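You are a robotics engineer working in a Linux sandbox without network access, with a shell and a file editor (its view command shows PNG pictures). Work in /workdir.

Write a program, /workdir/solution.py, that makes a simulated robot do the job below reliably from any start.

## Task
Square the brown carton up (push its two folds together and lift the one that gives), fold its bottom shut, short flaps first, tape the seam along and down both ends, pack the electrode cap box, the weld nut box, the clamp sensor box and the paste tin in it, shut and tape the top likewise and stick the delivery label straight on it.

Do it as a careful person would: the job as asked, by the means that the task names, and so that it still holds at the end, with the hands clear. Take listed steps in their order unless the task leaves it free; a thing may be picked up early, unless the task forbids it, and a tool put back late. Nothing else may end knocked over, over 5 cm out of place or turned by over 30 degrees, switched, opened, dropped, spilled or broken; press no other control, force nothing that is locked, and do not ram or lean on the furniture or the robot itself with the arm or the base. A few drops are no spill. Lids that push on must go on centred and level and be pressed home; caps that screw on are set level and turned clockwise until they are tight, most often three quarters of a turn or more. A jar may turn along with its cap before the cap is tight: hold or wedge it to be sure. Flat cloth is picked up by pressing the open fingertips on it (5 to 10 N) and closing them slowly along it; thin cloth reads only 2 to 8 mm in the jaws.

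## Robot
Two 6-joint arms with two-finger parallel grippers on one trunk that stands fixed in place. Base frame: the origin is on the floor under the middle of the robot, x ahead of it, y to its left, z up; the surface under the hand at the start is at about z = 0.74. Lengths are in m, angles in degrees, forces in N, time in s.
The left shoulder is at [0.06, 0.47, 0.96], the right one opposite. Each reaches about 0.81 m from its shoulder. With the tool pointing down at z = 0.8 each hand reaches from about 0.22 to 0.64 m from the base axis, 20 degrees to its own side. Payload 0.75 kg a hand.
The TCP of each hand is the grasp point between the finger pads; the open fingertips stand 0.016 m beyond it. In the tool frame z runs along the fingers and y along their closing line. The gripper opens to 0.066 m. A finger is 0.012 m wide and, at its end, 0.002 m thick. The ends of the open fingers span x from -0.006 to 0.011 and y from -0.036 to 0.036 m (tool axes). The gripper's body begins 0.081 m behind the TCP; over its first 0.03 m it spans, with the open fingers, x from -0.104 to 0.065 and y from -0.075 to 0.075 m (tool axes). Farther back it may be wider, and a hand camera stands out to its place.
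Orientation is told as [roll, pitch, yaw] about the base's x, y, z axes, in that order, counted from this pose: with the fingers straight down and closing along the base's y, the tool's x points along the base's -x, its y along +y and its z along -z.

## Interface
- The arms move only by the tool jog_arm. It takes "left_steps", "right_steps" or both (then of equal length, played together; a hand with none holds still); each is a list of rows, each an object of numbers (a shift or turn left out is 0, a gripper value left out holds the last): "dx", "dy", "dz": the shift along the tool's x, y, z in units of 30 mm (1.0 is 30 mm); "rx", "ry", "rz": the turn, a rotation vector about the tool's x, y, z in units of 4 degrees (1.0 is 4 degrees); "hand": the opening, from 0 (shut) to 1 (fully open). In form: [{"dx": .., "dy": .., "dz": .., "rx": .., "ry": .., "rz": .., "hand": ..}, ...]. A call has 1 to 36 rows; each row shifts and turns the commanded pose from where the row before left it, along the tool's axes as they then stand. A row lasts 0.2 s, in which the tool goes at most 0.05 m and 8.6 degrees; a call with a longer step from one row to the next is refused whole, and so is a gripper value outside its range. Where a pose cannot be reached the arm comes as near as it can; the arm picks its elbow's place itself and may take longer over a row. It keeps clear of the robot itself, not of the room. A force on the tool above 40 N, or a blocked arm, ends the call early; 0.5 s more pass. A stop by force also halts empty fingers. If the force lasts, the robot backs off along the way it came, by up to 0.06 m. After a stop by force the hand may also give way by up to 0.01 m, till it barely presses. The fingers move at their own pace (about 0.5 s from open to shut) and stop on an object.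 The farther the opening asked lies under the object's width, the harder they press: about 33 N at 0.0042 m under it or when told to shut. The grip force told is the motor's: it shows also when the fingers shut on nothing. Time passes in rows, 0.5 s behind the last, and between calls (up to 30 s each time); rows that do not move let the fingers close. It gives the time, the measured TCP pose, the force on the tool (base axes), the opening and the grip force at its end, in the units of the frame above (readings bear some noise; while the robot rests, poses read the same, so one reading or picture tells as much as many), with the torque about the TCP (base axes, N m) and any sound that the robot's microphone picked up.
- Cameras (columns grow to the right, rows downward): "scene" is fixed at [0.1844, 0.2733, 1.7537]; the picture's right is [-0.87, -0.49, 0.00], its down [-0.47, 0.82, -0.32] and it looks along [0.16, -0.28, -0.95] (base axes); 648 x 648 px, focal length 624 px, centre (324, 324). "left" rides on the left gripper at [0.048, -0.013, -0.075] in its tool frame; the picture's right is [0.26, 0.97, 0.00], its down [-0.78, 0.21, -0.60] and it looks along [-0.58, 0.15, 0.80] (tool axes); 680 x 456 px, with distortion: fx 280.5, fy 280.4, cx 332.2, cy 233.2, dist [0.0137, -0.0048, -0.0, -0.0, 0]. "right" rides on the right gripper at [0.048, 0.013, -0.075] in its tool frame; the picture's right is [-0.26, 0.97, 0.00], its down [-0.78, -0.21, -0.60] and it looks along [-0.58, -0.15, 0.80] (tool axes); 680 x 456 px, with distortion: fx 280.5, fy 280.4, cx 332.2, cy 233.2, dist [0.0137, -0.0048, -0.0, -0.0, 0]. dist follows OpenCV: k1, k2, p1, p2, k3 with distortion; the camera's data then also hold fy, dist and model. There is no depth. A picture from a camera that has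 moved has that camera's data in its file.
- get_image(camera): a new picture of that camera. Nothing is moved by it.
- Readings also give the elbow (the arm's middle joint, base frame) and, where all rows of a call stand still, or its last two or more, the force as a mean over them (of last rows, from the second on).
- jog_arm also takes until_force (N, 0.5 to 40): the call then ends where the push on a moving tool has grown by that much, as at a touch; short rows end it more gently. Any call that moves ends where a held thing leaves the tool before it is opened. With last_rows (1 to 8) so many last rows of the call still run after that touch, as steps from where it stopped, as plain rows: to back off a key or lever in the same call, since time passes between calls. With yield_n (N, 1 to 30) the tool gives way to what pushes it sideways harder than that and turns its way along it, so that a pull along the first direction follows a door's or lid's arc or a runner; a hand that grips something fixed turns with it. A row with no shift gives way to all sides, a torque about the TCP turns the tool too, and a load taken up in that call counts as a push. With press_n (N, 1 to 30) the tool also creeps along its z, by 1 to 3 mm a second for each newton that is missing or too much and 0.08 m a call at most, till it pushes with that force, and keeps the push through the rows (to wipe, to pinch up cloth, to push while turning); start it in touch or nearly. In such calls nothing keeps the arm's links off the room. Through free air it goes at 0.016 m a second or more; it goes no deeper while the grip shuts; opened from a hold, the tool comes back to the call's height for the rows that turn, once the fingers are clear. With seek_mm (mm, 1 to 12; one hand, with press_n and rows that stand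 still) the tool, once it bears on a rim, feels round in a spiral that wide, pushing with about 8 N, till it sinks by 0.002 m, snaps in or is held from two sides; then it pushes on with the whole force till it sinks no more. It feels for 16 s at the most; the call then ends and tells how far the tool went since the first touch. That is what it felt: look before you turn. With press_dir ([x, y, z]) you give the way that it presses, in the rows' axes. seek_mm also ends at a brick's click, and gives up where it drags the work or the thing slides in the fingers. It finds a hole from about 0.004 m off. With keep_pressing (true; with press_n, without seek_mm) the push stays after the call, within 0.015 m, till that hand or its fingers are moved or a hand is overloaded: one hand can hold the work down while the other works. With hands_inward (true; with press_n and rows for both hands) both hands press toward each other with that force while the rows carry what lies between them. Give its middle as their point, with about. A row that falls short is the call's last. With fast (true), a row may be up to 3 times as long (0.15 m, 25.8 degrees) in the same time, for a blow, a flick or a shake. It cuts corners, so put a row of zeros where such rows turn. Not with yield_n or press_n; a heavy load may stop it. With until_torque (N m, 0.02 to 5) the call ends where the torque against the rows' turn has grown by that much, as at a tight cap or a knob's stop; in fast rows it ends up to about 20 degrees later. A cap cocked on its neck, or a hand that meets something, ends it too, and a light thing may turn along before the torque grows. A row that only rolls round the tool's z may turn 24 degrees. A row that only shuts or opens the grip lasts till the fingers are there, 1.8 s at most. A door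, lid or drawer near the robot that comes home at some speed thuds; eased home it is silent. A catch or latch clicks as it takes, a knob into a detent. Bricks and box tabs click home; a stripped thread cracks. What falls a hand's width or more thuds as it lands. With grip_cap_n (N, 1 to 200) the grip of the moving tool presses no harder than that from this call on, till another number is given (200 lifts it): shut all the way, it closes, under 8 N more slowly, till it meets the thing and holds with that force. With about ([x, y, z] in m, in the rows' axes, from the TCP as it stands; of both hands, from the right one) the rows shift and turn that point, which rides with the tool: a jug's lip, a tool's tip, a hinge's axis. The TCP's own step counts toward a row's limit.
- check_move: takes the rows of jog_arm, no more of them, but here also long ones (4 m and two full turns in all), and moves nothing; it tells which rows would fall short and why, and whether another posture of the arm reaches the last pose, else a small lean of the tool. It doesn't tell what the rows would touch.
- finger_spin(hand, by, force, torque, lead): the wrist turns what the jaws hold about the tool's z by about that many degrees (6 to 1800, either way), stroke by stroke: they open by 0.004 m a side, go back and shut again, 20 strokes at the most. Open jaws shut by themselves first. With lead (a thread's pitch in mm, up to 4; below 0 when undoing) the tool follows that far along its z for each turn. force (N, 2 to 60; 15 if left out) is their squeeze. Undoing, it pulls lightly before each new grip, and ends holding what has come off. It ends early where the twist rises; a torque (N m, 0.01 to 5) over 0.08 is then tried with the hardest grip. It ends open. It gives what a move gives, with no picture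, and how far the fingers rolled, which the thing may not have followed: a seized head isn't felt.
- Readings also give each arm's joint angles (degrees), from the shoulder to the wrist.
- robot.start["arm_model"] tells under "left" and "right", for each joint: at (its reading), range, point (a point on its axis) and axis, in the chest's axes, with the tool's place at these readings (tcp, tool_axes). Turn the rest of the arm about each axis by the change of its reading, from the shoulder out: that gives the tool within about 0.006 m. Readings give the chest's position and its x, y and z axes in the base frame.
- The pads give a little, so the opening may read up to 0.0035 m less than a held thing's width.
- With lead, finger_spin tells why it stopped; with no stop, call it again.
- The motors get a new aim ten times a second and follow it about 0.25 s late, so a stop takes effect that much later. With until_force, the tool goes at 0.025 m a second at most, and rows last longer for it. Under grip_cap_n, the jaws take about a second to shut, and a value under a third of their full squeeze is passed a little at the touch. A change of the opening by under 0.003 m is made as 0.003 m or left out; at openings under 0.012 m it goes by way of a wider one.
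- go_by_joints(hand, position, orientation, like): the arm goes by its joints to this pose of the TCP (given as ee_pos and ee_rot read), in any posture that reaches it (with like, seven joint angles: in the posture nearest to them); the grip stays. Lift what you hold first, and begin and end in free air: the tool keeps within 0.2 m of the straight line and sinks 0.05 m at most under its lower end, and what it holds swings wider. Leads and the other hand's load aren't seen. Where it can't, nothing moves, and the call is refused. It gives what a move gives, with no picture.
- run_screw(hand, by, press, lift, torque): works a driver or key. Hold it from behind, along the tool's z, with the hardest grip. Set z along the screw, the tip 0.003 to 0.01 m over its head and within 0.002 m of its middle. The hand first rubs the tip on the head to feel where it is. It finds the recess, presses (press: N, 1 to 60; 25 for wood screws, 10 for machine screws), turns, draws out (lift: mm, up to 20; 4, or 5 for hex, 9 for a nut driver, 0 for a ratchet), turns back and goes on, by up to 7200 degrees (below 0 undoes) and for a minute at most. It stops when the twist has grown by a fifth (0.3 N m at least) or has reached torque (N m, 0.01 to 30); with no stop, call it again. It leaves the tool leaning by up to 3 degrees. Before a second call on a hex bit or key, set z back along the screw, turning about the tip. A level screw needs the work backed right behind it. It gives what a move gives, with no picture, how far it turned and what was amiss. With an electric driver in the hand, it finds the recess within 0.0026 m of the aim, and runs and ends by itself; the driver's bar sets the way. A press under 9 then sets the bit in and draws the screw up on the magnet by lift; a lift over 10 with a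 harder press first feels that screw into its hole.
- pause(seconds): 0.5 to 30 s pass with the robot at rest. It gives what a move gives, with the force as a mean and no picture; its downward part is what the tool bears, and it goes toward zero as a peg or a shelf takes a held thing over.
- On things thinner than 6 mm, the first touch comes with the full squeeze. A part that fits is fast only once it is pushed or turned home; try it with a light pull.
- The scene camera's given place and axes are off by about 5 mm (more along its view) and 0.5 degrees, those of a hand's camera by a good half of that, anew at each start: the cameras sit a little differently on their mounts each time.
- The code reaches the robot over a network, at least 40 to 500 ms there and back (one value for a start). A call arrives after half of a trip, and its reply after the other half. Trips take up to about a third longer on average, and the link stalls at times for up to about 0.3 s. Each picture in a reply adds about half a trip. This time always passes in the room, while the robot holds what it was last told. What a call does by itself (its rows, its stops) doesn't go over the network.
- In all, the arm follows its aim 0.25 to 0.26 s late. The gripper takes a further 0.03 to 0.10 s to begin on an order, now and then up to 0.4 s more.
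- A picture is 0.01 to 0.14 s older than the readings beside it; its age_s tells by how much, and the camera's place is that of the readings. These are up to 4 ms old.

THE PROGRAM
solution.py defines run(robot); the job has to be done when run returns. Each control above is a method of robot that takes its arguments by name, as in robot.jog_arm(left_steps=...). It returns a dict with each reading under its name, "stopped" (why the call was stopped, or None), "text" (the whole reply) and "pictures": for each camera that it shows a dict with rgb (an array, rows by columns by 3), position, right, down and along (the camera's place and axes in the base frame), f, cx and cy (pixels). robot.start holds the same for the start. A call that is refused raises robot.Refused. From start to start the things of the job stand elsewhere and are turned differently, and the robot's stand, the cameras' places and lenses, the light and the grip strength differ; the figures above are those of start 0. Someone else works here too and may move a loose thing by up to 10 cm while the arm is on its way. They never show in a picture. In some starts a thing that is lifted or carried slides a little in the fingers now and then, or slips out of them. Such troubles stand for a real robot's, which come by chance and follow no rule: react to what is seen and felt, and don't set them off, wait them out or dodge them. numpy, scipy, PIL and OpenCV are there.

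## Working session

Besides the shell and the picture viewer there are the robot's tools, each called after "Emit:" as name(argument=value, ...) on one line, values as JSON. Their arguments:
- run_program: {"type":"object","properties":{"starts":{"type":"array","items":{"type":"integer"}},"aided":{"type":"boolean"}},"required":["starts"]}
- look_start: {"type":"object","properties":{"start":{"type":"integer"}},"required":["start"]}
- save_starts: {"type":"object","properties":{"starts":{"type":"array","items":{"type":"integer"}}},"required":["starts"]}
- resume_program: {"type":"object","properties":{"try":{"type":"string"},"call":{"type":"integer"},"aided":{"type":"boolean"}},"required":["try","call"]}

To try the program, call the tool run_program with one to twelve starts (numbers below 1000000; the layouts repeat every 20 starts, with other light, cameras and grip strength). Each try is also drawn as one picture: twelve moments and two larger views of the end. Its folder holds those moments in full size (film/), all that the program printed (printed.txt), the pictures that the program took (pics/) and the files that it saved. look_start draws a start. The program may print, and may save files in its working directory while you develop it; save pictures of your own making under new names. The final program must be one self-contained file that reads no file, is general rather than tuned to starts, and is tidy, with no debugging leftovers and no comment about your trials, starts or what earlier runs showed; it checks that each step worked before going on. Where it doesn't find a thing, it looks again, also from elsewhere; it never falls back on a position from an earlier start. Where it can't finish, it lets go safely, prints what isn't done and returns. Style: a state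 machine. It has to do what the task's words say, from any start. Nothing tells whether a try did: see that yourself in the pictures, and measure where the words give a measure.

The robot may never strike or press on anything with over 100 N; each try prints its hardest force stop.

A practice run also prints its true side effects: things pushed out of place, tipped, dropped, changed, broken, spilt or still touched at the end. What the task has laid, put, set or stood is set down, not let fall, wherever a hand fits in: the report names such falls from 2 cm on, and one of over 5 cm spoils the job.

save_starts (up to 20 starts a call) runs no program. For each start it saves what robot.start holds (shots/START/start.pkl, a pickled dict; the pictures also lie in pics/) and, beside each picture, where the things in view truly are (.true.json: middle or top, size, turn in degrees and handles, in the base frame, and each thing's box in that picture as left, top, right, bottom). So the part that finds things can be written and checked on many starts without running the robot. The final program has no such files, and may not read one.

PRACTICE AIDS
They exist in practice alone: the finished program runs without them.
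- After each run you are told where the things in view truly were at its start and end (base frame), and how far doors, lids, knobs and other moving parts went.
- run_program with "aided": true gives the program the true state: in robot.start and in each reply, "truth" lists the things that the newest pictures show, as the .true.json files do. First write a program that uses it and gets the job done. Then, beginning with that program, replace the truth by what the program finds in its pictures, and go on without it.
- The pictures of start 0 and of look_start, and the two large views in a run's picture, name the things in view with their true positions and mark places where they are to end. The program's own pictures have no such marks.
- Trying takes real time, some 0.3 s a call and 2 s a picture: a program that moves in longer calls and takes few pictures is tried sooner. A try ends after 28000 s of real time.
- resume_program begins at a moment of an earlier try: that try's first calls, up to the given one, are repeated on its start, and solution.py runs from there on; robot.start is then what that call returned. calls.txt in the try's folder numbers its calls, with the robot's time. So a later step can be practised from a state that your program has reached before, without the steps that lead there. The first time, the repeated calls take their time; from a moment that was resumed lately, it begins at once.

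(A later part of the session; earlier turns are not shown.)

```bash
cd /workdir; cat src/10_math.py src/15_solids.py src/16_things.py
```

```text
import copy
import re
from collections import Counter
from itertools import groupby, islice

import cv2
import numpy as np
from scipy import sparse
from scipy.sparse.csgraph import connected_components
from scipy.sparse.linalg import spsolve

X, Y, Z = np.eye(3)
TABLE = 0.74
SIDES = {"left": -1.0, "right": 1.0}


class Failed(Exception):
    """A step did not work."""


class Stopped(Failed):
    """The robot ended a move early."""


# ---------------------------------------------------------------- geometry

def vec(*values):
    return np.array(values, float)


def norm(v):
    return float(np.linalg.norm(v))


def unit(v):
    return np.asarray(v, float) / norm(v)


def cosd(angle):
    return np.cos(np.radians(angle))


def sind(angle):
    return np.sin(np.radians(angle))


def wrap(angle, period=360.0):
    return (angle + period / 2) % period - period / 2


def heading(v):
    return float(np.degrees(np.arctan2(v[1], v[0])))


def turn(rotvec):
    """Rotation matrix of a rotation vector in degrees."""
    return cv2.Rodrigues(np.radians(np.asarray(rotvec, float)))[0]


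def rotvec(rotation):
    return np.degrees(cv2.Rodrigues(np.ascontiguousarray(rotation))[0].ravel())


def axes_zx(z, x):
    z = unit(z)
    x = unit(x - z * (x @ z))
    return np.column_stack([x, np.cross(z, x), z])


def axes_zy(z, y):
    z = unit(z)
    y = unit(y - z * (y @ z))
    return np.column_stack([np.cross(y, z), y, z])


class Pose:
    """A place p and axes R. pose @ pose chains two, pose(point) maps points."""

    def __init__(self, p=(0, 0, 0), R=np.eye(3)):
        self.p = np.array(p, float)
        self.R = np.array(R, float)

    def __matmul__(self, other):
        return Pose(self.p + self.R @ other.p, self.R @ other.R)

    def __call__(self, *points):
        points = np.asarray(points[0] if len(points) == 1 else points, float)
        return points @ self.R.T + self.p

    def __add__(self, shift):
        return Pose(self.p + shift, self.R)

    def inverse(self):
        return Pose(-self.R.T @ self.p, self.R.T)

    def toward(self, other, part):
        return Pose(self.p + part * (other.p - self.p), self.R @ turn(part * rotvec(self.R.T @ other.R)))

    def gap(self, other):
        """Distance and angle to another pose."""
        return norm(other.p - self.p), norm(rotvec(self.R.T @ other.R))


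def level(p, yaw):
    return Pose(p, turn(yaw * Z))


def place_of(pose):
    """(x, y, yaw) of a level pose; None of None."""
    return pose and vec(*pose.p[:2], heading(pose.R[:, 0]))


DOWN = np.diag([-1.0, 1.0, -1.0])
FINGERTIP = vec(0, 0, 0.016)
FULL_OPENING = 0.066


def tool_at(point, R, held=FINGERTIP):
    """The tool pose with axes R that puts the tool's point `held` at `point`."""
    return Pose(np.asarray(point, float) - R @ held, R)


def from_euler(angles):
    roll, pitch, yaw = angles
    return turn(yaw * Z) @ turn(pitch * Y) @ turn(roll * X) @ DOWN


def to_euler(R):
    M = R @ DOWN
    return np.degrees([np.arctan2(M[2, 1], M[2, 2]), -np.arcsin(np.clip(M[2, 0], -1, 1)),
                       np.arctan2(M[1, 0], M[0, 0])])


# ---------------------------------------------------------------- solids

class Solid:
    """A block with its middle and axes at `pose`."""

    def __init__(self, pose, size):
        self.pose = pose
        self.size = np.array(size, float)

    def moved(self, pose):
        return Solid(pose @ self.pose, self.size)

    def corners(self):
        return self.pose(np.array([(x, y, z) for x in (-0.5, 0.5) for y in (-0.5, 0.5) for z in (-0.5, 0.5)]) * self.size)

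    def skin(self, spacing):
        """Points spread over its faces."""
        ticks = [np.linspace(-0.5, 0.5, int(np.ceil(length / spacing)) + 1) for length in self.size]
        grid = np.stack(np.meshgrid(*ticks), -1).reshape(-1, 3)
        return self.pose(grid[np.abs(grid).max(1) > 0.499] * self.size)


def span(xs, ys, zs):
    low, high = np.sort([xs, ys, zs]).T
    return Solid(Pose((low + high) / 2), high - low)


def drum(middle, radius, height):
    """Points round both ends of an upright cylinder."""
    return np.array([(radius * cosd(a), radius * sind(a), z * height) for a in range(0, 360, 15) for z in (-0.5, 0.5)]) + middle


class Crowd:
    """Solids gathered for quick tests of distance."""

    def __init__(self, solids):
        self.middles = np.array([s.pose.p for s in solids]).reshape(-1, 3)
        self.axes = np.array([s.pose.R for s in solids]).reshape(-1, 3, 3)
        self.halves = np.array([s.size / 2 for s in solids]).reshape(-1, 1, 3)

    def distance(self, points, horizon=0.06):
        """The least distance from the points to a solid: below zero inside one, and `horizon` at the most."""
        middle = points.mean(0)
        radius = np.linalg.norm(points - middle, axis=1).max()
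        near = self.distances(middle[None], slice(None))[:, 0] < radius + horizon
        return min(horizon, float(self.distances(points, near).min())) if near.any() else horizon

    def distances(self, points, chosen):
        over = np.abs((points - self.middles[chosen, None]) @ self.axes[chosen]) - self.halves[chosen]
        return np.linalg.norm(np.maximum(over, 0), axis=2) + np.minimum(over.max(2), 0)


WRIST_PARTS = [span((-0.026, 0.026), (-0.075, 0.075), (-0.112, -0.081)),
               span((0.026, 0.066), (-0.03, 0.03), (-0.112, -0.078)),
               span((-0.107, -0.026), (-0.022, 0.022), (-0.13, -0.081)),
               span((-0.045, 0.035), (-0.036, 0.036), (-0.22, -0.112))]
WRIST_SKIN = np.vstack([part.skin(0.02) for part in WRIST_PARTS])
FINGER_SKIN = np.array([(x * (1 + 22 * back), y * (0.003 + 0.38 * back), 0.016 - back)
                        for back in np.linspace(0, 0.09, 8) for x in (-0.006, 0.009) for y in (0, 1)])
FOREARM_PART = span((-0.032, 0.032), (-0.036, 0.036), (-0.33, 0))
FOREARM_SKIN = FOREARM_PART.skin(0.04)
FURNITURE = [span((-0.5, 1.2), (-1.2, 1.2), (0.5, TABLE)), span((-0.5, 0.165), (-0.7, 0.7), (0.5, 0.835))]


def hand_skin(width):
    finger = FINGER_SKIN + Y * width / 2
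    return np.vstack([WRIST_SKIN, finger, finger * (1, -1, 1)])


def hand_solids(width):
    return WRIST_PARTS + [span((-0.012, 0.016), (-width / 2 - 0.014, width / 2 + 0.014), (-0.025, 0.016)),
                          span((-0.018, 0.026), (-width / 2 - 0.034, width / 2 + 0.034), (-0.081, -0.025))]


# ---------------------------------------------------------------- the carton's shape

LENGTH, WIDTH, HEIGHT, CARD = 0.24, 0.17, 0.101, 0.004
FLAT = 2.5
WALLS = ("front", "right", "back", "left")
HINGE = {"front": 0.0505, "back": 0.0505, "left": 0.047, "right": 0.047}
FLAP = {"front": 0.087, "back": 0.087, "left": 0.086, "right": 0.086}
HALF_LENGTH, HALF_WIDTH, HALF_HEIGHT = LENGTH / 2 + CARD, WIDTH / 2 + CARD, HEIGHT / 2 + CARD / 2


class Carton:
    """The carton on the table. In its own axes x runs across it, y along it and z through its two ends.

    `place` is (x, y, yaw) of its middle. Lying, its +z end faces the robot. `spread` is the angle between
    the front and the left wall: 0 when flat, 90 when square. `flaps` holds the angles of the flaps at the
    +z end, 0 when open and 90 when shut; `sealed` tells whether the other end is shut.
    """

    def __init__(self, place, lying=False, spread=90.0, sealed=False, flaps=(0, 0, 0, 0)):
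        self.place, self.lying, self.spread, self.sealed = np.array(place, float), lying, spread, sealed
        self.flaps = np.array(flaps, float)
        rise = CARD + WIDTH / 2 * sind(spread) if lying else HALF_HEIGHT if sealed else HINGE["front"] + FLAP["front"]
        self.middle = level((*place[:2], TABLE + rise), place[2])
        self.pose = self.middle @ Pose(R=turn(-90 * lying * Y))

    def changed(self, **changes):
        return Carton(**{name: changes.get(name, getattr(self, name)) for name in ("place", "lying", "spread", "sealed", "flaps")})

    def fold(self, name):
        """A fold between two walls, named by the wall that follows it."""
        across = WIDTH / 2 * vec(sind(self.spread), -cosd(self.spread), 0)
        x, y = {"front": (-1, 1), "right": (-1, -1), "back": (1, -1), "left": (1, 1)}[name]
        return x * across + y * LENGTH / 2 * Y

    def wall(self, name):
        """The middle of a wall; x points out of the carton."""
        start, end = self.fold(name), self.fold(WALLS[(WALLS.index(name) + 1) % 4])
        R = axes_zy(Z, end - start)
        return self.pose @ Pose((start + end) / 2 + R[:, 0] * CARD / 2, R)

    def underside(self):
        """The level pose of the wall on which it lies."""
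        return Pose((*self.wall("front").p[:2], TABLE), self.middle.R)

    def opened(self, underside, spread):
        """The carton as it would lie on that underside."""
        return self.changed(place=(*underside(0, -WIDTH / 2 * cosd(spread), 0)[:2], place_of(underside)[2]), spread=spread)

    def flap(self, end, name, angle=None):
        """The middle of a flap's crease; x points out of its outer face and z toward its free edge."""
        if angle is None:
            angle = self.flaps[WALLS.index(name)] if end > 0 else 90 * self.sealed
        return self.wall(name) @ Pose(R=np.diag([1.0, end, end])) @ Pose(HINGE[name] * Z, turn(-angle * Y))

    def short_flaps_in(self):
        return min(self.flaps[1], self.flaps[3]) > 68

    def solids(self):
        panels = []
        for name in WALLS:
            long = name in ("front", "back")
            panels.append(Solid(self.wall(name), (CARD, LENGTH if long else WIDTH, HEIGHT)))
            panels += [Solid(self.flap(end, name) @ Pose(FLAP[name] / 2 * Z), (CARD, LENGTH if long else WIDTH - 0.006, FLAP[name]))
                       for end in (1, -1)]
        return panels

    def pieces(self):
        return [panel.corners() for panel in self.solids()]


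# ---------------------------------------------------------------- the other things' shapes

class Item:
    """A thing to pack. `pose` is that of its middle, with x along its length; None once it is packed."""

    def __init__(self, name, colour, size, slot):
        self.name, self.colour, self.size, self.slot = name, colour, vec(*size), vec(*slot)
        self.round = size[0] == size[1]
        self.pose = None

    def resting(self, place):
        return level((*place[:2], TABLE + self.size[2] / 2), place[2])

    def solid(self, pose=None):
        return Solid(pose or self.pose, self.size)

    def grips(self, tilts):
        """Poses of the tool, in the item's axes, that take it across its width."""
        point = (max(self.size[2] - 0.01, 0.024) - self.size[2] / 2) * Z
        return [Pose(point, turn(spin * Z) @ turn(pitch * Y) @ turn(roll * X) @ DOWN)
                for pitch, roll in tilts for spin in range(0, 360, 30 if self.round else 180)]

    def label(self, place):
        """The white label on its top."""
        top = self.resting(place) + Z * self.size[2] / 2
        return [drum(top.p, 0.0265, 0)[::2] if self.round else Solid(top, self.size * (0.9, 0.735, 0)).corners()]


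def packing_list():
    """The items, each with its corner of the carton as signs of x and y."""
    return [Item("electrode cap box", "orange", (0.088, 0.04, 0.028), (1, -1)),
            Item("weld nut box", "green", (0.07, 0.048, 0.038), (1, 1)),
            Item("clamp sensor box", "blue", (0.095, 0.045, 0.034), (-1, 1)),
            Item("paste tin", "yellow", (0.056, 0.056, 0.037), (-1, -1))]


# The tape gun's axes: x from the middle of its handle to its head, z up as it lies on its side.
GUN_PARTS = [span((-0.06, 0.08), (-0.014, 0.014), (-0.018, 0.018)), span((0.17, 0.246), (-0.045, 0.0), (-0.028, 0.028)),
             *(Solid(level((0.127, 0.026, 0), angle), (0.1, 0.041, 0.052)) for angle in (0, 45, 90, 135))]
GUN_MASS, GUN_CENTRE = 0.4, vec(0.113, 0.01, 0)
ROLLER, ROLLER_RADIUS = vec(0.233, -0.0314, 0), 0.012
GUN_GRIP = Pose((0.05, 0, 0.005), turn(180 * Z) @ DOWN)


def gun_resting(place):
    return level((*place[:2], TABLE + 0.029), place[2])


def gun_pieces(pose, whole_roll=False):
    """Its red handle, and its roll of tape or only the red hub of that."""
    roll = drum((0.127, 0.0265, 0), 0.0533, 0.048) if whole_roll else drum((0.127, 0.0265, 0.027), 0.0363, 0)[::2]
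    red = [span((-0.06, 0.0675), (-0.0102, 0.0102), (-0.015, 0.015)), span((0.055, 0.0675), (-0.0102, 0.0102), (-0.026, 0))]
    return [pose(piece) for piece in (*(part.corners() for part in red), roll)]


# The label's axes: x along it, from the end that hangs over the feeder's edge.
LABEL_SIZE, FEEDER_HEIGHT = vec(0.114, 0.076, 0), 0.075
FEEDER = span((-0.035, 0.087), (-0.061, 0.061), (-FEEDER_HEIGHT, 0))


def label_resting(place):
    return level((*place[:2], TABLE + FEEDER_HEIGHT), place[2])


LEAFLET_WIDTH, LEAFLET_HEIGHT, LEAFLET_LEAN = 0.42, 0.306, 30.0
BACK_WALL = span((0.76, 0.9), (-1, 1), (TABLE, 1.6))
```

```bash
cd /workdir; cat src/20_arms.py
```

```text
# ---------------------------------------------------------------- arms

UPPER_ARM, FOREARM, HAND = vec(0.06, 0, 0.3), 0.3, 0.2
JOINT_RANGE = np.array([[-165, 165], [-98, 67], [17, 173], [-168, 168], [-98, 112], [-168, 168]], float)
FRICTION = vec(0.11, 0.12, 0.36, 0.22, 0.22, 0.16)
FRICTION_PER_NM = vec(0, 0.08, 0, 0, 0, 0)
SAG_PER_NM = vec(0, 0.18, 0.06, 0.7, 0.3, 0.8)
GIVE_PER_NM = vec(0.85, 0.22, 0.25, 1.0, 0.8, 1.0)


def shoulder(side):
    return vec(0.06, -0.47 * SIDES[side], 0.96)


def chain(side, q):
    """Tool pose, and a point on each joint's axis with that axis."""
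    s = SIDES[side]
    base = turn(s * q[0] * Z)
    upper = base @ turn(q[1] * Y)
    fore = base @ turn((q[1] + q[2]) * Y)
    elbow = shoulder(side) + upper @ UPPER_ARM
    wrist = elbow + FOREARM * fore[:, 2]
    rolled = fore @ turn(s * q[3] * Z)
    R = rolled @ turn(q[4] * Y) @ turn(s * q[5] * Z)
    points = np.array([shoulder(side), shoulder(side), elbow, wrist, wrist, wrist])
    axes = np.array([s * Z, base[:, 1], base[:, 1], s * fore[:, 2], rolled[:, 1], s * R[:, 2]])
    return Pose(wrist + HAND * R[:, 2], R), points, axes


def forward(side, q):
    return chain(side, q)[0]


def postures(side, pose):
    """The joint angles that give a tool pose, whatever their ranges: with the wrist bent down, and bent up."""
    s = SIDES[side]
    w = pose.p - HAND * pose.R[:, 2] - shoulder(side)
    a, b = norm(UPPER_ARM), FOREARM
    cosine = (w @ w - a * a - b * b) / (2 * a * b)
    if abs(cosine) > 1:
        return []
    bend, crank = np.degrees(np.arccos(cosine)), heading(UPPER_ARM[[2, 0]])
    lean = heading((w[2], np.hypot(w[0], w[1]))) - heading((a + b * cosine, b * sind(bend))) - crank
    M = (turn(heading(w) * Z) @ turn((lean + bend + crank) * Y)).T @ pose.R
    pitch = np.degrees(np.arccos(np.clip(M[2, 2], -1, 1)))
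    roll, spin = heading(M[:2, 2]), heading((-M[2, 0], M[2, 1]))
    return [vec(s * heading(w), lean, bend + crank, s * wrap(roll + flip), sign * pitch, s * wrap(spin + flip))
            for flip, sign in ((0, 1), (180, -1))]


def inverse(side, pose, near=None):
    """Joint angles for a tool pose (nearest to `near`, else with the wrist bent down), or None."""
    q = min(postures(side, pose), key=lambda q: -q[4] if near is None else np.abs(q - near).sum(), default=None)
    return q if q is not None and np.all(q >= JOINT_RANGE[:, 0]) and np.all(q <= JOINT_RANGE[:, 1]) else None


class Load:
    """A thing in a hand: the tool's pose in its axes, its width there, and its solids, centre of mass and working point."""

    def __init__(self, thing, grip, width, solids, mass=0.0, centre=(0, 0, 0), point=None):
        self.thing, self.grip, self.width, self.mass = thing, grip, width, mass
        held = grip.inverse()
        self.solids, self.centre = [solid.moved(held) for solid in solids], held(centre)
        self.point = FINGERTIP if point is None else held(point)
        self.skin = np.vstack([np.zeros((0, 3))] + [solid.skin(0.02) for solid in self.solids])


NOTHING = Load(None, Pose(), 0, [])


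def weight_torques(side, q, load):
    """The torque of the arm's and its load's weight about each joint."""
    tool, points, axes = chain(side, q)
    masses = [(2, 0.8, (points[1] + points[2]) / 2), (3, 0.9, (points[2] + points[3]) / 2),
              (6, 0.75, tool(-0.015, 0, -0.105)), (6, load.mass, tool(load.centre))]
    torques = np.zeros(6)
    for joints, mass, centre in masses:
        arm = centre - points[:joints]
        torques[:joints] += 9.81 * mass * (axes[:joints, 1] * arm[:, 0] - axes[:joints, 0] * arm[:, 1])
    return torques


def push_torques(side, q, force, point):
    """The joint torques with which the tool's `point` pushes with `force`."""
    tool, points, axes = chain(side, q)
    return np.cross(axes, tool(point) - points) @ force


def comfort(q):
    """At least 1 where the joints are well inside their ranges and the arm is not stretched out."""
    return min((q - JOINT_RANGE[:, 0]).min(), (JOINT_RANGE[:, 1] - q).min(), q[2] - 42, abs(q[4]) - 2) / 12


class Key:
    """A moment on a hand's way: the tool's pose, its opening (None holds it) and the force that it pushes with.

    `pace` is how far the tool may go in one row on its way there.
    """

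    def __init__(self, pose, opening=None, push=(0, 0, 0), pace=0.015):
        self.pose, self.opening, self.push, self.pace = pose, opening, np.array(push, float), pace

    def rows_to(self, key, point):
        distance, angle = (self.pose @ Pose(point)).gap(key.pose @ Pose(point))
        shutting = 0 if None in (self.opening, key.opening) else abs(key.opening - self.opening)
        return int(np.ceil(max(distance / key.pace, angle / 5, norm(key.push - self.push) / 4, shutting / 0.008, 1) - 1e-6))

    def toward(self, key, part, point):
        pose = (self.pose @ Pose(point)).toward(key.pose @ Pose(point), part) @ Pose(-point)
        opening = key.opening if None in (self.opening, key.opening) else self.opening + part * (key.opening - self.opening)
        return Key(pose, opening, self.push + part * (key.push - self.push))


def filled_in(keys):
    """The keys, with more of them between those that lie far apart."""
    full = keys[:1]
    for a, b in zip(keys, keys[1:]):
        distance, angle = a.pose.gap(b.pose)
        count = int(max(distance / 0.035, angle / 16)) + 1
        full += [a.toward(b, i / count, FINGERTIP) for i in range(1, count + 1)]
    return full


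class Arm:
    """One arm. Its poses are true ones: the joints' zero errors, sag and friction are allowed for."""

    def __init__(self, side):
        self.side = side
        self.zero, self.shift = np.zeros(6), np.zeros(3)
        self.load = NOTHING

    def recalibrate(self, zero, shift):
        self.q = self.q + zero - self.zero
        self.zero, self.shift = zero, shift

    def read(self, reply):
        self.angles = np.delete(np.array(reply[self.side + "_joint angles"], float), 2)
        self.width, self.force = float(reply[self.side + "_width"]), vec(*reply[self.side + "_wrist_force"])

    def at(self, q):
        return forward(self.side, q) + self.shift

    def reach(self, pose, near=None):
        return inverse(self.side, pose + -self.shift, near)

    @property
    def pose(self):
        return self.at(self.angles + self.zero)

    @property
    def goal(self):
        return self.at(self.q)

    def take_measured(self):
        """The robot has set its command so that the arm stays where it is; that command is only roughly known."""
        self.lead, self.push, self.opening, self.adrift = np.zeros(6), np.zeros(3), None, True
        self.q = self.angles + self.zero
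        self.sent = forward(self.side, self.angles - 0.65 * SAG_PER_NM * weight_torques(self.side, self.q, NOTHING))

    def command_for(self, q):
        """Step the goal to q; gives the joint angles to ask for so that the arm gets there."""
        self.lead = np.clip(self.lead + (q - self.q) / 0.2, -1, 1)
        self.q = q
        torques = weight_torques(self.side, q, self.load)
        friction = FRICTION + FRICTION_PER_NM * np.abs(torques)
        give = GIVE_PER_NM * push_torques(self.side, q, self.push, self.load.point)
        return q - self.zero - SAG_PER_NM * torques + self.lead * friction + give

    def row_to(self, pose, opening):
        """The row of jog_arm that takes the command on to this pose."""
        step, self.sent = self.sent.inverse() @ pose, pose
        row = dict(zip(("dx", "dy", "dz", "rx", "ry", "rz"), np.r_[step.p / 0.03, rotvec(step.R) / 4].tolist()))
        if opening is not None:
            self.opening, row["hand"] = opening, float(np.clip(opening / FULL_OPENING, 0, 1))
        return row

    def frames(self, q):
        tool, points, axes = chain(self.side, q)
        return tool + self.shift, Pose(points[3] + self.shift, axes_zy(points[3] - points[2], axes[4]))

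    def solids(self, q=None, width=None):
        tool, forearm = self.frames(self.q if q is None else q)
        parts = hand_solids(self.width if width is None else width) + self.load.solids
        return [part.moved(tool) for part in parts] + [FOREARM_PART.moved(forearm)]

    def clearance(self, q, crowd, width):
        """How far the arm is from the crowd; without a width, the fingers and what they hold do not count."""
        tool, forearm = self.frames(q)
        hand = WRIST_SKIN if width is None else np.vstack([hand_skin(width), self.load.skin])
        return min(crowd.distance(tool(hand)), crowd.distance(forearm(FOREARM_SKIN)))

    def line(self, start, keys):
        """Joint angles for a row of keys, or None where the arm cannot follow them."""
        path = [start]
        for key in keys:
            path.append(self.reach(key.pose, path[-1]))
            if path[-1] is None or np.abs(path[-1] - path[-2]).max() > 100:
                return None
        return path[1:]

    def rehearse(self, keys, clear, touched, bar=-np.inf):
        """How well the arm would get through the keys (1 at best, below 0 if not at all), and its joint path.

        It is to keep off the crowd `clear`; only its fingers may touch the crowd `touched`.
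        Ways that do no better than `bar` are not followed up.
        """
        best = (-np.inf, None)
        if not all(postures(self.side, key.pose + -self.shift) for key in keys):
            return best
        keys = filled_in(keys)
        for first in postures(self.side, keys[0].pose + -self.shift):
            path = self.line(first, keys)
            if path:
                merit, width = min(1, *map(comfort, path)) - 0.1 * (first[4] < 0), self.width
                for q, key in zip(path, keys):
                    width = width if key.opening is None else key.opening
                    if merit > max(bar, best[0]):
                        merit = min(merit, self.clearance(q, clear, width) / 0.02, self.clearance(q, touched, None) / 0.015)
                best = max(best, (merit, path), key=lambda found: found[0])
        return best


def other(side):
    return "left" if side == "right" else "right"


def joint_steps(side, start, end, step, swing):
    """Even steps of the joints, in each of which the tool goes and turns no more than so much."""
    samples = [forward(side, q) for q in np.linspace(start, end, 7)]
    count = max(6 * max(d / step, a / swing) for d, a in (a.gap(b) for a, b in zip(samples, samples[1:])))
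    count = max(count, np.abs(end - start).max() / (1.6 * swing), 1)
    return list(np.linspace(start, end, int(np.ceil(count)) + 1)[1:])


def find_route(arm, end, crowd, width, margin):
    """Joint angles, from where the arm is to `end`, between which it moves clear of the crowd."""
    side, start = arm.side, arm.q
    ends = [(forward(side, q)(FINGERTIP), arm.clearance(q, crowd, width)) for q in (start, end)]

    def free(a, b):
        steps = joint_steps(side, a, b, 0.015, 5.0)
        for q in steps[::-4] + steps:
            tip = forward(side, q)(FINGERTIP)
            needed = min(margin, *(gap - 0.003 + 0.1 * norm(tip - at) for at, gap in ends))
            if arm.clearance(q, crowd, width) < needed:
                return False
        return True

    if free(start, end):
        return [start, end]
    chance = np.random.default_rng(0)

    def aside(q):
        for _ in range(20):
            pose = forward(side, q)
            shift = chance.uniform(0, 0.12) * Z - chance.uniform(0, 0.08) * pose.R[:, 2] + chance.normal(0, 0.03, 3)
            found = inverse(side, pose + shift, q)
            if found is not None:
                return found
        return q - chance.uniform(3, 15) * np.eye(6)[1]

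    def cost(route):
        return sum(norm((b - a) * (1, 1, 1, 0.4, 0.4, 0.25)) for a, b in zip(route, route[1:]))

    for stops in (1, 2, 3):
        routes = [[start] + [aside(start + (end - start) * part) for part in parts] + [end]
                  for parts in np.sort(np.clip(chance.uniform(-0.4, 1.4, (40 * stops, stops)), 0, 1))]
        for route in sorted(routes, key=cost):
            if all(free(a, b) for a, b in zip(route, route[1:])):
                return route
    raise Failed(f"the {side} arm finds no free way")


class Arms:
    """Both arms, moved together through jog_arm."""

    def __init__(self, robot):
        self.robot = robot
        self.left, self.right = Arm("left"), Arm("right")
        self.sounds = Counter()
        self.note(robot.start)
        self.left.take_measured()
        self.right.take_measured()

    def __getitem__(self, side):
        return getattr(self, side)

    def note(self, reply):
        self.left.read(reply)
        self.right.read(reply)
        self.sounds.update(re.findall(r"\w+", " ".join(re.findall(r"heard:(.*)", reply.get("text", "")))))

    def anchor(self, side, q):
        """Send a free arm by its joints to a goal near by, so that later steps count from a known place."""
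        arm = self[side]
        q = arm.command_for(q)
        arm.sent, arm.adrift = forward(side, q), False
        self.note(self.robot.go_by_joints(hand=side, position=arm.sent.p.tolist(),
                                          orientation=to_euler(arm.sent.R).tolist(),
                                          like=np.insert(q, 2, 0).tolist()))

    def jog(self, **arguments):
        reply = self.robot.jog_arm(**arguments)
        self.note(reply)
        if reply["stopped"]:
            self.left.take_measured()
            self.right.take_measured()
            raise Stopped(reply["stopped"])

    def play(self, paths):
        """Run equally long paths of joint angles, each with an opening and a push."""
        standing = {side: (self[side].q, self[side].opening, self[side].push) for side in SIDES}
        rows, owners = {side: [] for side in paths}, []
        for index, moments in enumerate(zip(*paths.values())):
            targets, count = {}, 1
            for side, (q, _, push) in zip(paths, moments):
                arm = self[side]
                arm.push, swing = push, np.abs(q - arm.q).max()
                targets[side] = forward(side, arm.command_for(q))
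                distance, angle = arm.sent.gap(targets[side])
                count = max(count, distance / 0.048, angle / 8.3, swing / 12.5)
            for left in range(int(np.ceil(count)), 0, -1):
                owners.append(index)
                for side, (_, opening, _) in zip(paths, moments):
                    rows[side].append(self[side].row_to(self[side].sent.toward(targets[side], 1 / left), opening))
        for first in range(0, len(owners), 36):
            try:
                self.jog(**{side + "_steps": rows[side][first:first + 36] for side in paths})
            except Stopped as stop:
                brushed = re.search(r"row (\d+) \((left|right) hand\): the held thing left", str(stop))
                if not brushed or self[brushed[2]].load is not NOTHING:
                    for side in SIDES:
                        if side not in paths and side not in str(stop) and standing[side][2].any():
                            self.play({side: [standing[side]] * 2})
                    raise
                index = owners[min(first + int(brushed[1]), len(owners)) - 1]
                return self.play({side: paths.get(side, [standing[side]] * (owners[-1] + 1))[index:] for side in SIDES})

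    def follow(self, **tracks):
        """Move one hand or both, in step, straight from key to key."""
        between = {side: [] for side in tracks}
        at = {side: Key(self[side].goal, self[side].opening, self[side].push) for side in tracks}
        for keys in zip(*tracks.values()):
            count = max(at[side].rows_to(key, self[side].load.point) for side, key in zip(tracks, keys))
            for side, key in zip(tracks, keys):
                between[side] += [at[side].toward(key, i / count, self[side].load.point) for i in range(1, count + 1)]
                at[side] = key
        paths = {side: self[side].line(self[side].q, keys) for side, keys in between.items()}
        if None in paths.values():
            raise Failed("an arm cannot follow its path")
        self.play({side: [(q, key.opening, key.push) for q, key in zip(paths[side], between[side])] for side in tracks})

    def travel(self, side, end, things, opening=None, margin=0.025):
        """A free move to joint angles, round the things and the other arm."""
        arm = self[side]
        crowd = Crowd(things + FURNITURE + self[other(side)].solids())
        if arm.clearance(end, crowd, arm.width if opening is None else opening) < 0:
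            raise Failed(f"there is no room where the {side} hand is to go")
        narrow = arm.width if opening is None else min(arm.width, opening)
        stops = find_route(arm, end, crowd, narrow, margin)
        path = [arm.q] * (1 + int((arm.width - narrow) / 0.04))
        for a, b in zip(stops, stops[1:]):
            if arm.load is NOTHING:
                path += joint_steps(side, a, b, 0.04, 7.5)
            else:
                path += [a + (b - a) * sind(angle) ** 2 for angle in np.linspace(0, 90, 3 + len(joint_steps(side, a, b, 0.02, 4)))]
        narrowing = opening if narrow == opening else None
        moments = [(q, narrowing, 0 * Z) for q in path] + [(end, opening, 0 * Z)] * 2 * (narrowing != opening)
        legs = [list(leg) for _, leg in groupby(moments, lambda moment: moment[0][4] > 0)]
        for leg, onward in zip(legs, legs[1:]):
            # Rows cannot tell the arm how to pass through a straight wrist; it does that by its joints.
            onward[:] = [moment for moment in onward if abs(moment[0][4]) > 8] or onward[-1:]
            self.play({side: leg[:1] + [moment for moment in leg[1:] if abs(moment[0][4]) > 8]})
            self.anchor(side, onward[0][0])
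        self.play({side: legs[-1]})
        if arm.adrift or np.abs(arm.angles + arm.zero - end).max() > 10:
            self.anchor(side, end)

    def grip(self, side, opening, **options):
        self[side].opening = opening
        self.jog(**{side + "_steps": [{"hand": float(np.clip(opening / FULL_OPENING, 0, 1))}]}, **options)
```

```bash
cd /workdir; cat src/30_views.py src/40_fit.py
```

```text
# ---------------------------------------------------------------- cameras and their calibration

CAMERAS = ("left", "right", "scene")
CAMERA_ON_TOOL = {side: Pose((0.048, s * 0.013, -0.075), axes_zx((-0.58, -s * 0.15, 0.80), vec(-s * 0.26, 0.97, 0)))
                  for side, s in SIDES.items()}
ARM_SPREAD = [1.0, 0.6, 0.6, 3.0, 2.0, 3.0] + [0.003] * 3
MOUNT_SPREAD = {camera: [0.007] * 3 + [0.6] * 3 if camera == "scene" else [0.003] * 3 + [0.3] * 3 for camera in CAMERAS}
WOBBLE = [0.0005] * 3 + [0.06] * 3


class View:
    """A picture freed of distortion. Its pose has x to the right, y downward and z along the line of sight."""

    def __init__(self, camera, picture, angles=None):
        self.camera, self.angles = camera, angles
        self.focal = vec(picture["f"], picture.get("fy", picture["f"]))
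        self.centre = vec(picture["cx"], picture["cy"]) - 0.5
        self.rgb = np.ascontiguousarray(picture["rgb"])
        if "dist" in picture:
            lens = np.column_stack([np.diag([*self.focal, 0])[:, :2], [*self.centre, 1]])
            self.rgb = cv2.undistort(self.rgb, lens, np.array(picture["dist"], float))
        self.size = np.array(self.rgb.shape[1::-1])
        self.told = self.pose = Pose(picture["position"], axes_zx(picture["along"], np.array(picture["right"])))
        self.table, self.maps = None, {}

    def correct(self, errors):
        """Allow for six joint zeros, the shift of the shoulder, and the shift and turn of the camera on its mount."""
        self.pose = self.told @ Pose(errors[9:12], turn(errors[12:]))
        if self.angles is not None:
            read, true = forward(self.camera, self.angles), forward(self.camera, self.angles + errors[:6])
            self.pose = true @ read.inverse() @ self.pose + errors[6:9]

    def depths(self, points):
        return (points - self.pose.p) @ self.pose.R[:, 2]

    def pixels(self, points):
        local = (points - self.pose.p) @ self.pose.R
        return self.centre + self.focal * local[..., :2] / np.maximum(local[..., 2:], 0.01)

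    def rays(self, pixels):
        flat = (np.asarray(pixels, float) - self.centre) / self.focal
        rays = np.concatenate([flat, np.ones_like(flat[..., :1])], -1) @ self.pose.R.T
        return rays / np.linalg.norm(rays, axis=-1, keepdims=True)

    def on_level(self, pixels, z):
        """Where the pixels' rays meet the level plane at height z."""
        rays = self.rays(pixels)
        return self.pose.p + rays * (z - self.pose.p[2]) / np.minimum(rays[..., 2:], -1e-3)

    def shows(self, pixels, border=4):
        return np.all((pixels > border) & (pixels < self.size - 1 - border), axis=-1)


def features(view):
    grey = cv2.cvtColor(view.rgb, cv2.COLOR_RGB2GRAY)
    lit = cv2.GaussianBlur(grey, (0, 0), 6) > 0.4 * np.percentile(grey, 85)
    mask = cv2.erode(lit.astype(np.uint8), np.ones((5, 5)))
    spots, looks = cv2.SIFT_create(2500, contrastThreshold=0.02).detectAndCompute(grey, mask)
    if looks is None:
        return np.zeros((0, 2)), np.zeros((0, 128), np.float32)
    return np.array([spot.pt for spot in spots]) - 0.25, np.sqrt(looks / looks.sum(1, keepdims=True))


def meeting_point(origins, rays):
    """The point nearest to some rays, and how widely they fan out."""
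    across = np.eye(3) - rays[:, :, None] * rays[:, None, :]
    total = across.sum(0)
    return np.linalg.solve(total + 1e-9 * np.eye(3), np.einsum("nij,nj->i", across, origins)), np.linalg.eigvalsh(total)[0]


def landmarks(views):
    """Spots seen in several views: their places, and rows of (view, landmark, column, row) for each sighting."""
    found = [features(view) for view in views]
    links = []
    first = np.cumsum([0] + [len(pixels) for pixels, _ in found])
    for i, j in zip(*np.triu_indices(len(views), 1)):
        if min(len(found[i][0]), len(found[j][0])) < 12:
            continue
        pairs = np.array([(a.queryIdx, a.trainIdx) for a, b in cv2.BFMatcher().knnMatch(found[i][1], found[j][1], k=2)
                          if a.distance < 0.75 * b.distance])
        if len(pairs) >= 12:
            flat = [(found[k][0][pairs[:, n]] - views[k].centre) / views[k].focal for n, k in enumerate((i, j))]
            agree = cv2.findEssentialMat(*flat, np.eye(3), cv2.RANSAC, 0.999, 1 / 280)[1]
            if agree is not None and agree.sum() >= 12:
                links += list(pairs[agree.ravel() > 0] + first[[i, j]])
    links = np.array(links, int).reshape(-1, 2)
    groups = connected_components(sparse.coo_matrix((np.ones(len(links)), links.T), shape=(first[-1],) * 2))[1]
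    owners = np.repeat(np.arange(len(views)), np.diff(first))
    pixels = np.vstack([pixels for pixels, _ in found])
    places, sightings = [], []
    for group in np.flatnonzero(np.bincount(groups) >= 2):
        members = np.flatnonzero(groups == group)
        seen = [(views[owners[m]], pixels[m]) for m in members]
        place, fan = meeting_point(np.array([v.pose.p for v, _ in seen]), np.array([v.rays(px) for v, px in seen]))
        if (len(set(owners[members])) == len(members) and fan > 0.02 and norm(place - (0.5, 0, 0.85)) < 0.7
                and all(norm(v.pixels(place) - px) < 0.15 * v.focal[0] for v, px in seen)):
            sightings += [(owners[m], len(places), *pixels[m]) for m in members]
            places.append(place)
    return np.array(places).reshape(-1, 3), np.array(sightings).reshape(-1, 4)


def adjust(views, places, sightings, pinned=()):
    """Fit the arms' errors and the cameras' mounts so that all views agree on the landmarks.

    The heights of the `pinned` landmarks are known. Sets the views' poses; gives a row of errors for each
    of CAMERAS, the landmarks' places and, for each view, how many of its sightings agree.
    """
    seer, mark = sightings[:, :2].astype(int).T
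    owner = np.array([CAMERAS.index(view.camera) for view in views])
    focal, centre = np.array([v.focal for v in views])[seer], np.array([v.centre for v in views])[seer]
    loose = np.full(places.shape, 0.3)
    loose[list(pinned), 2] = 0.002
    spread = np.concatenate([*(ARM_SPREAD + MOUNT_SPREAD[camera] for camera in CAMERAS), WOBBLE * len(views), loose.ravel()])
    state = np.zeros(len(spread))
    errors = state[:45].reshape(-1, 15)
    wobble = state[45:-places.size].reshape(-1, 6)
    drift = state[-places.size:].reshape(-1, 3)
    columns = np.hstack([15 * owner[seer, None] + np.arange(15), 45 + 6 * seer[:, None] + np.arange(6),
                         45 + wobble.size + 3 * mark[:, None] + np.arange(3)])
    for tolerance in np.geomspace(20, 0.6, 18):
        effects = np.zeros((len(views), 6, 21))
        for view, own, shaken, effect in zip(views, errors[owner], wobble, effects):
            view.correct(own + np.r_[np.zeros(9), shaken])
            effect[:, 9:] = np.tile(np.kron(np.diag([1, np.pi / 180]), view.pose.R), 2)
            if view.angles is not None:
                _, points, axes = chain(view.camera, view.angles + own[:6])
                effect[:, :6] = np.radians(np.hstack([np.cross(axes, view.pose.p - points), axes]).T)
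                effect[:3, 6:9] = np.eye(3)
        axes = np.array([view.pose.R.T for view in views])[seer]
        offset = (places + drift)[mark] - np.array([view.pose.p for view in views])[seer]
        local = np.einsum("nij,nj->ni", axes, offset)
        depth = np.maximum(local[:, 2:], 0.05)
        miss = centre + focal * local[:, :2] / depth - sightings[:, 2:]
        by_place = (axes[:, :2] - (local[:, :2] / depth)[:, :, None] * axes[:, 2:]) * (focal / depth)[:, :, None]
        by_pose = np.concatenate([-by_place, np.cross(by_place, offset[:, None])], 2)
        weight = 2 / np.sqrt(1 + (miss ** 2).sum(1) / tolerance ** 2)
        slopes = np.concatenate([by_pose @ effects[seer], by_place], 2) * weight[:, None, None]
        system = sparse.csr_matrix((slopes.ravel(), np.repeat(columns, 2, 0).ravel(), np.arange(0, slopes.size + 1, 24)),
                                   shape=(miss.size, len(state)))
        state -= spsolve((system.T @ system + sparse.diags(spread ** -2)).tocsc(),
                         system.T @ (miss * weight[:, None]).ravel() + state / spread ** 2)
    agreeing = np.linalg.norm(miss, axis=1) < 1
    sure = np.bincount(mark, agreeing) >= np.maximum(np.bincount(mark) - 1, 3)
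    return errors, np.where(sure[:, None], places + drift, np.nan), np.bincount(seer, agreeing)


# ---------------------------------------------------------------- fitting shapes to pictures

TABLE_MIDDLE = vec(0.42, -0.1)
HUES = {"card": vec(0.18, -0.19), "orange": vec(0.42, -0.36), "green": vec(-0.4, -0.16), "blue": vec(-0.35, 0.38),
        "yellow": vec(0.1, -0.55), "red": vec(0.85, 0.05), "tape": vec(0.4, -0.7)}


def tones(view):
    """Logarithms of red over green, blue over green and green for each pixel."""
    red, green, blue = cv2.split(np.log(cv2.GaussianBlur(view.rgb.astype(np.float32), (0, 0), 0.7) + 2))
    return np.dstack([red - green, blue - green, green])


def table_tone(views):
    """The tone in which a camera shows the bare table."""
    places = np.mgrid[0.2:0.62:0.015, -0.7:0.55:0.015, TABLE:TABLE + 1].reshape(3, -1).T
    seen = []
    for view in views:
        pixels = view.pixels(places)
        columns, rows = pixels[view.shows(pixels) & (view.depths(places) > 0.05)].round().astype(int).T
        seen.append(tones(view)[rows, columns])
    seen = np.vstack(seen)
    seen = seen[seen[:, 2] > np.percentile(seen[:, 2], 90) - 0.5]
    tone = np.median(seen, 0)
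    for radius in (0.12, 0.06, 0.04):
        tone = np.median(seen[np.linalg.norm(seen[:, :2] - tone[:2], axis=1) < radius], 0)
    return tone


def likeness(view, colour):
    """For each pixel: 1 where it has that colour, -1 where it has not, 0 where a dark part of the robot may hide it."""
    if colour not in view.maps:
        tone = tones(view) - view.table
        chroma, light = tone[..., :2], tone[..., 2]
        dark = (light < -0.6) & (chroma[..., 1] > -0.07) & (np.abs(chroma[..., 0]) < 0.2) | (light < -2.0)
        if colour == "white":
            table = np.exp(view.table[2] + vec(view.table[0], 0, view.table[1]))
            level = (view.rgb / table).astype(np.float32)
            like = np.clip(5 * (np.minimum(level[..., 2], 1.15 * level[..., 0]) - 1.15), -5, 1.5)
        elif colour == "gun":
            like = np.maximum(likeness(view, "red"), likeness(view, "tape"))
            like[(chroma[..., 0] > 0.4) & (chroma[..., 1] < 0.1)] = 1
        else:
            hue = HUES[colour]
            along, across = chroma @ hue / (hue @ hue), np.abs(chroma @ vec(-hue[1], hue[0])) / (hue @ hue)
            least = 0.7 if colour == "orange" else 0.5
            like = np.clip((along - least) / 0.25, -1, np.clip((0.2 + 0.25 * along - across) / 0.06, -1, 1))
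            like[dark | (along > 2.6) & (colour == "card")] = 0
        view.maps[colour] = like.astype(np.float32)
    return view.maps[colour]


def sample(image, pixels):
    pixels = pixels.astype(np.float32)
    return cv2.remap(image, pixels[..., 0], pixels[..., 1], cv2.INTER_LINEAR)


def silhouette(pieces, size):
    """A mask of the convex hulls of some sets of pixels."""
    mask = np.zeros(size[::-1], np.uint8)
    for pixels in pieces:
        cv2.fillConvexPoly(mask, cv2.convexHull(np.round(16 * np.clip(pixels, -1e4, 1e4)).astype(np.int32)), 1, shift=4)
    return mask


def coverage(view, colour, pieces):
    """The area of some convex pieces that shows in a colour, less the area that does not."""
    mask = silhouette([view.pixels(piece) for piece in pieces if view.depths(piece).min() > 0.02], view.size)
    return float((likeness(view, colour) * mask).sum() * (view.depths(np.vstack(pieces)).mean() / view.focal[0]) ** 2)


def search(view, colour, shape, around, radius, yaws, border=None, cell=0.0025):
    """The best match of a level shape within `radius` of a place: (x, y, yaw) and its merit, 1 at the most.

    The shape has `colour` inside, and round it another one or, if given, that of `border`.
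    """
    base = np.vstack(shape(vec(*around[:2], 0)))
    height = base[:, 2].mean()

    def footprint(points):
        rays = points - view.pose.p
        return ((view.pose.p + rays * (height - view.pose.p[2]) / rays[:, 2:])[:, :2] - around[:2]) / cell

    if view.pose.p[2] < base[:, 2].max() + max(0.05, np.ptp(base[:, 2])):
        return None, -np.inf
    half = int(1.1 * np.linalg.norm(footprint(base), axis=1).max()) + 7
    steps = np.arange(-half - int(radius / cell), half + int(radius / cell) + 1) * cell
    ground = np.stack([*np.meshgrid(around[0] + steps, around[1] + steps), np.full((len(steps),) * 2, height)], -1)
    pixels = np.where(view.depths(ground)[..., None] > 0.03, view.pixels(ground), -9)
    within = sample(likeness(view, colour), pixels)
    if colour == "white":
        within = np.clip(cv2.morphologyEx(within, cv2.MORPH_CLOSE, np.ones((3, 3))), -1, 1)
    beside = -within if border is None else sample(likeness(view, border), pixels)
    best = (None, -np.inf)
    for yaw in yaws:
        inside = silhouette([footprint(piece) + half for piece in shape(vec(*around[:2], yaw))], (2 * half + 1,) * 2)
        ring = cv2.dilate(inside, np.ones((9, 9) if border is None else (5, 5))) - inside
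        merits = sum(cv2.matchTemplate(image, (part / (2 * part.sum())).astype(np.float32), cv2.TM_CCORR)
                     for image, part in ((within, inside), (beside, ring)))
        _, merit, _, (column, row) = cv2.minMaxLoc(merits)
        if merit > best[1]:
            best = (vec(*ground[row + half, column + half, :2], yaw), merit)
    return best


def outline(view, pieces):
    """Points on the outline of some convex pieces, as mixtures of their corners, and the outward normals there."""
    first = np.cumsum([0] + [len(piece) for piece in pieces])
    ahead = [i for i, piece in enumerate(pieces) if view.depths(piece).min() > 0.02]
    corners = view.pixels(np.vstack(pieces))
    mixtures, normals = [np.zeros((0, first[-1]))], [np.zeros((0, 2))]
    for i in ahead:
        hull = first[i] + cv2.convexHull(corners[first[i]:first[i + 1]].astype(np.float32), returnPoints=False).ravel()
        for a, b in zip(hull, np.roll(hull, -1)):
            edge = corners[b] - corners[a]
            count = min(int(norm(edge) / 4 + 0.6), 60)
            mixture = np.zeros((count, first[-1]))
            mixture[:, b] = (np.arange(count) + 0.5) / max(count, 1)
            mixture[:, a] = 1 - mixture[:, b]
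            mixtures.append(mixture)
            normals.append(np.tile(vec(edge[1], -edge[0]) / max(norm(edge), 1e-9), (count, 1)))
    mixtures, normals = np.vstack(mixtures), np.vstack(normals)
    pixels = view.pixels(mixtures @ np.vstack(pieces))
    mixtures, normals, pixels = (part[view.shows(pixels, 8)] for part in (mixtures, normals, pixels))
    if len(pixels):
        mask = silhouette([corners[first[i]:first[i + 1]] for i in ahead], view.size)
        free = ~sample(mask, pixels[:, None] + normals[:, None] * vec(2, 4, 6)[:, None]).any(1)
        mixtures, normals = mixtures[free], normals[free]
    return mixtures, normals


def edge_offsets(like, pixels, normals, reach):
    """How far along each normal the nearest strong step from 1 to -1 lies, and whether there is one."""
    steps = np.arange(-np.ceil(reach.max()) - 4, np.ceil(reach.max()) + 4.1, 0.5)
    profiles = sample(like, pixels[:, None] + normals[:, None] * steps[:, None])
    kernel = np.r_[np.ones(5), 0, -np.ones(5)] / 5
    drops = cv2.filter2D(profiles, -1, kernel[None].astype(np.float32))
    peaks = (drops >= np.roll(drops, 1, 1)) & (drops >= np.roll(drops, -1, 1)) & (drops > 1.1)
    peaks &= np.abs(steps) <= reach[:, None]
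    best = np.argmax(peaks * (drops + 1 - np.abs(steps) / reach[:, None]), 1)
    near = np.maximum(drops - 0.8 * drops[np.arange(len(best)), best, None], 0) * (np.abs(steps - steps[best, None]) < 2)
    return (near * steps).sum(1) / np.maximum(near.sum(1), 1e-9), peaks.any(1)


def fit(views, colour, shape, guess, spread, reach=0.015):
    """Adjust a shape's values till its outline lies on the edges in the views.

    `shape(values)` gives convex pieces as arrays of corners; `spread` tells how far each value may be off.
    Gives the values and, for each view, the share of the unhidden outline that agrees.
    """
    guess, spread = np.array(guess, float), np.array(spread, float)
    change, shares = np.zeros(len(guess)), np.zeros(len(views))
    for limit in np.geomspace(reach, 0.003, 6):
        values = guess + spread * change
        pieces = shape(values)
        corners = np.vstack(pieces)
        moved = [np.vstack(shape(values + 0.01 * step)) for step in np.diag(spread)]
        slopes, misses = [np.zeros((0, len(guess)))], [np.zeros(0)]
        for i, view in enumerate(views):
            mixtures, normals = outline(view, pieces)
            shares[i] = 0
            if len(normals) < 8:
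                continue
            like = likeness(view, colour)
            pixels = view.pixels(mixtures @ corners)
            scale = view.depths(mixtures @ corners) / view.focal[0]
            offsets, found = edge_offsets(like, pixels, normals, np.maximum(limit / scale, 2))
            sides = sample(like, pixels[:, None] + normals[:, None] * vec(-3, 3)[:, None])
            shares[i] = found.sum() / max(np.sum(found | (np.abs(sides).min(1) > 0.3)), len(found) / 3)
            if shares[i] > 0.4:
                slope = [((view.pixels(mixtures @ shifted) - pixels) * normals).sum(1) for shifted in moved]
                slopes.append((100 * np.array(slope) * scale).T[found])
                misses.append((offsets * scale)[found])
        slopes, misses, step = np.vstack(slopes), np.concatenate(misses), np.zeros(len(guess))
        for _ in range(6):
            weights = 1 / (0.002 ** 2 + (limit / 4) ** 2) / (1 + ((misses - slopes @ step) / (limit / 3)) ** 2)
            step = np.linalg.solve(slopes.T * weights @ slopes + np.eye(len(guess)), slopes.T * weights @ misses - change)
        change += step
    return guess + spread * change, shares


def locate(views, colour, shape, known, yaws, least, border=None, reach=0.006):
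    """(x, y, yaw) of a level shape, at the place that the views bear out best; None if they do not show it.

    A shape with a `known` place is looked for there first, and then round about it.
    """
    if known is not None:
        place, shares = fit(views, colour, shape, known, (0.01, 0.01, 8), reach)
        if shares.max() > 0.8:
            return place
    best = (0.6, None)
    for view in views:
        guess, merit = search(view, colour, shape, *((TABLE_MIDDLE, 0.6) if known is None else (known, 0.16)), yaws, border)
        if merit > least / 2:
            guess, merit = search(view, colour, shape, guess, np.ptp(np.vstack(shape(guess)), axis=0).max() / 2, yaws, border)
        if merit > least:
            place, shares = fit(views, colour, shape, guess, (0.01, 0.01, 8), reach)
            best = max(best, (shares[shares > 0.55].sum(), place), key=lambda found: found[0])
        if best[0] > 0.75 * min(len(views), 4):
            break
    return best[1]
```

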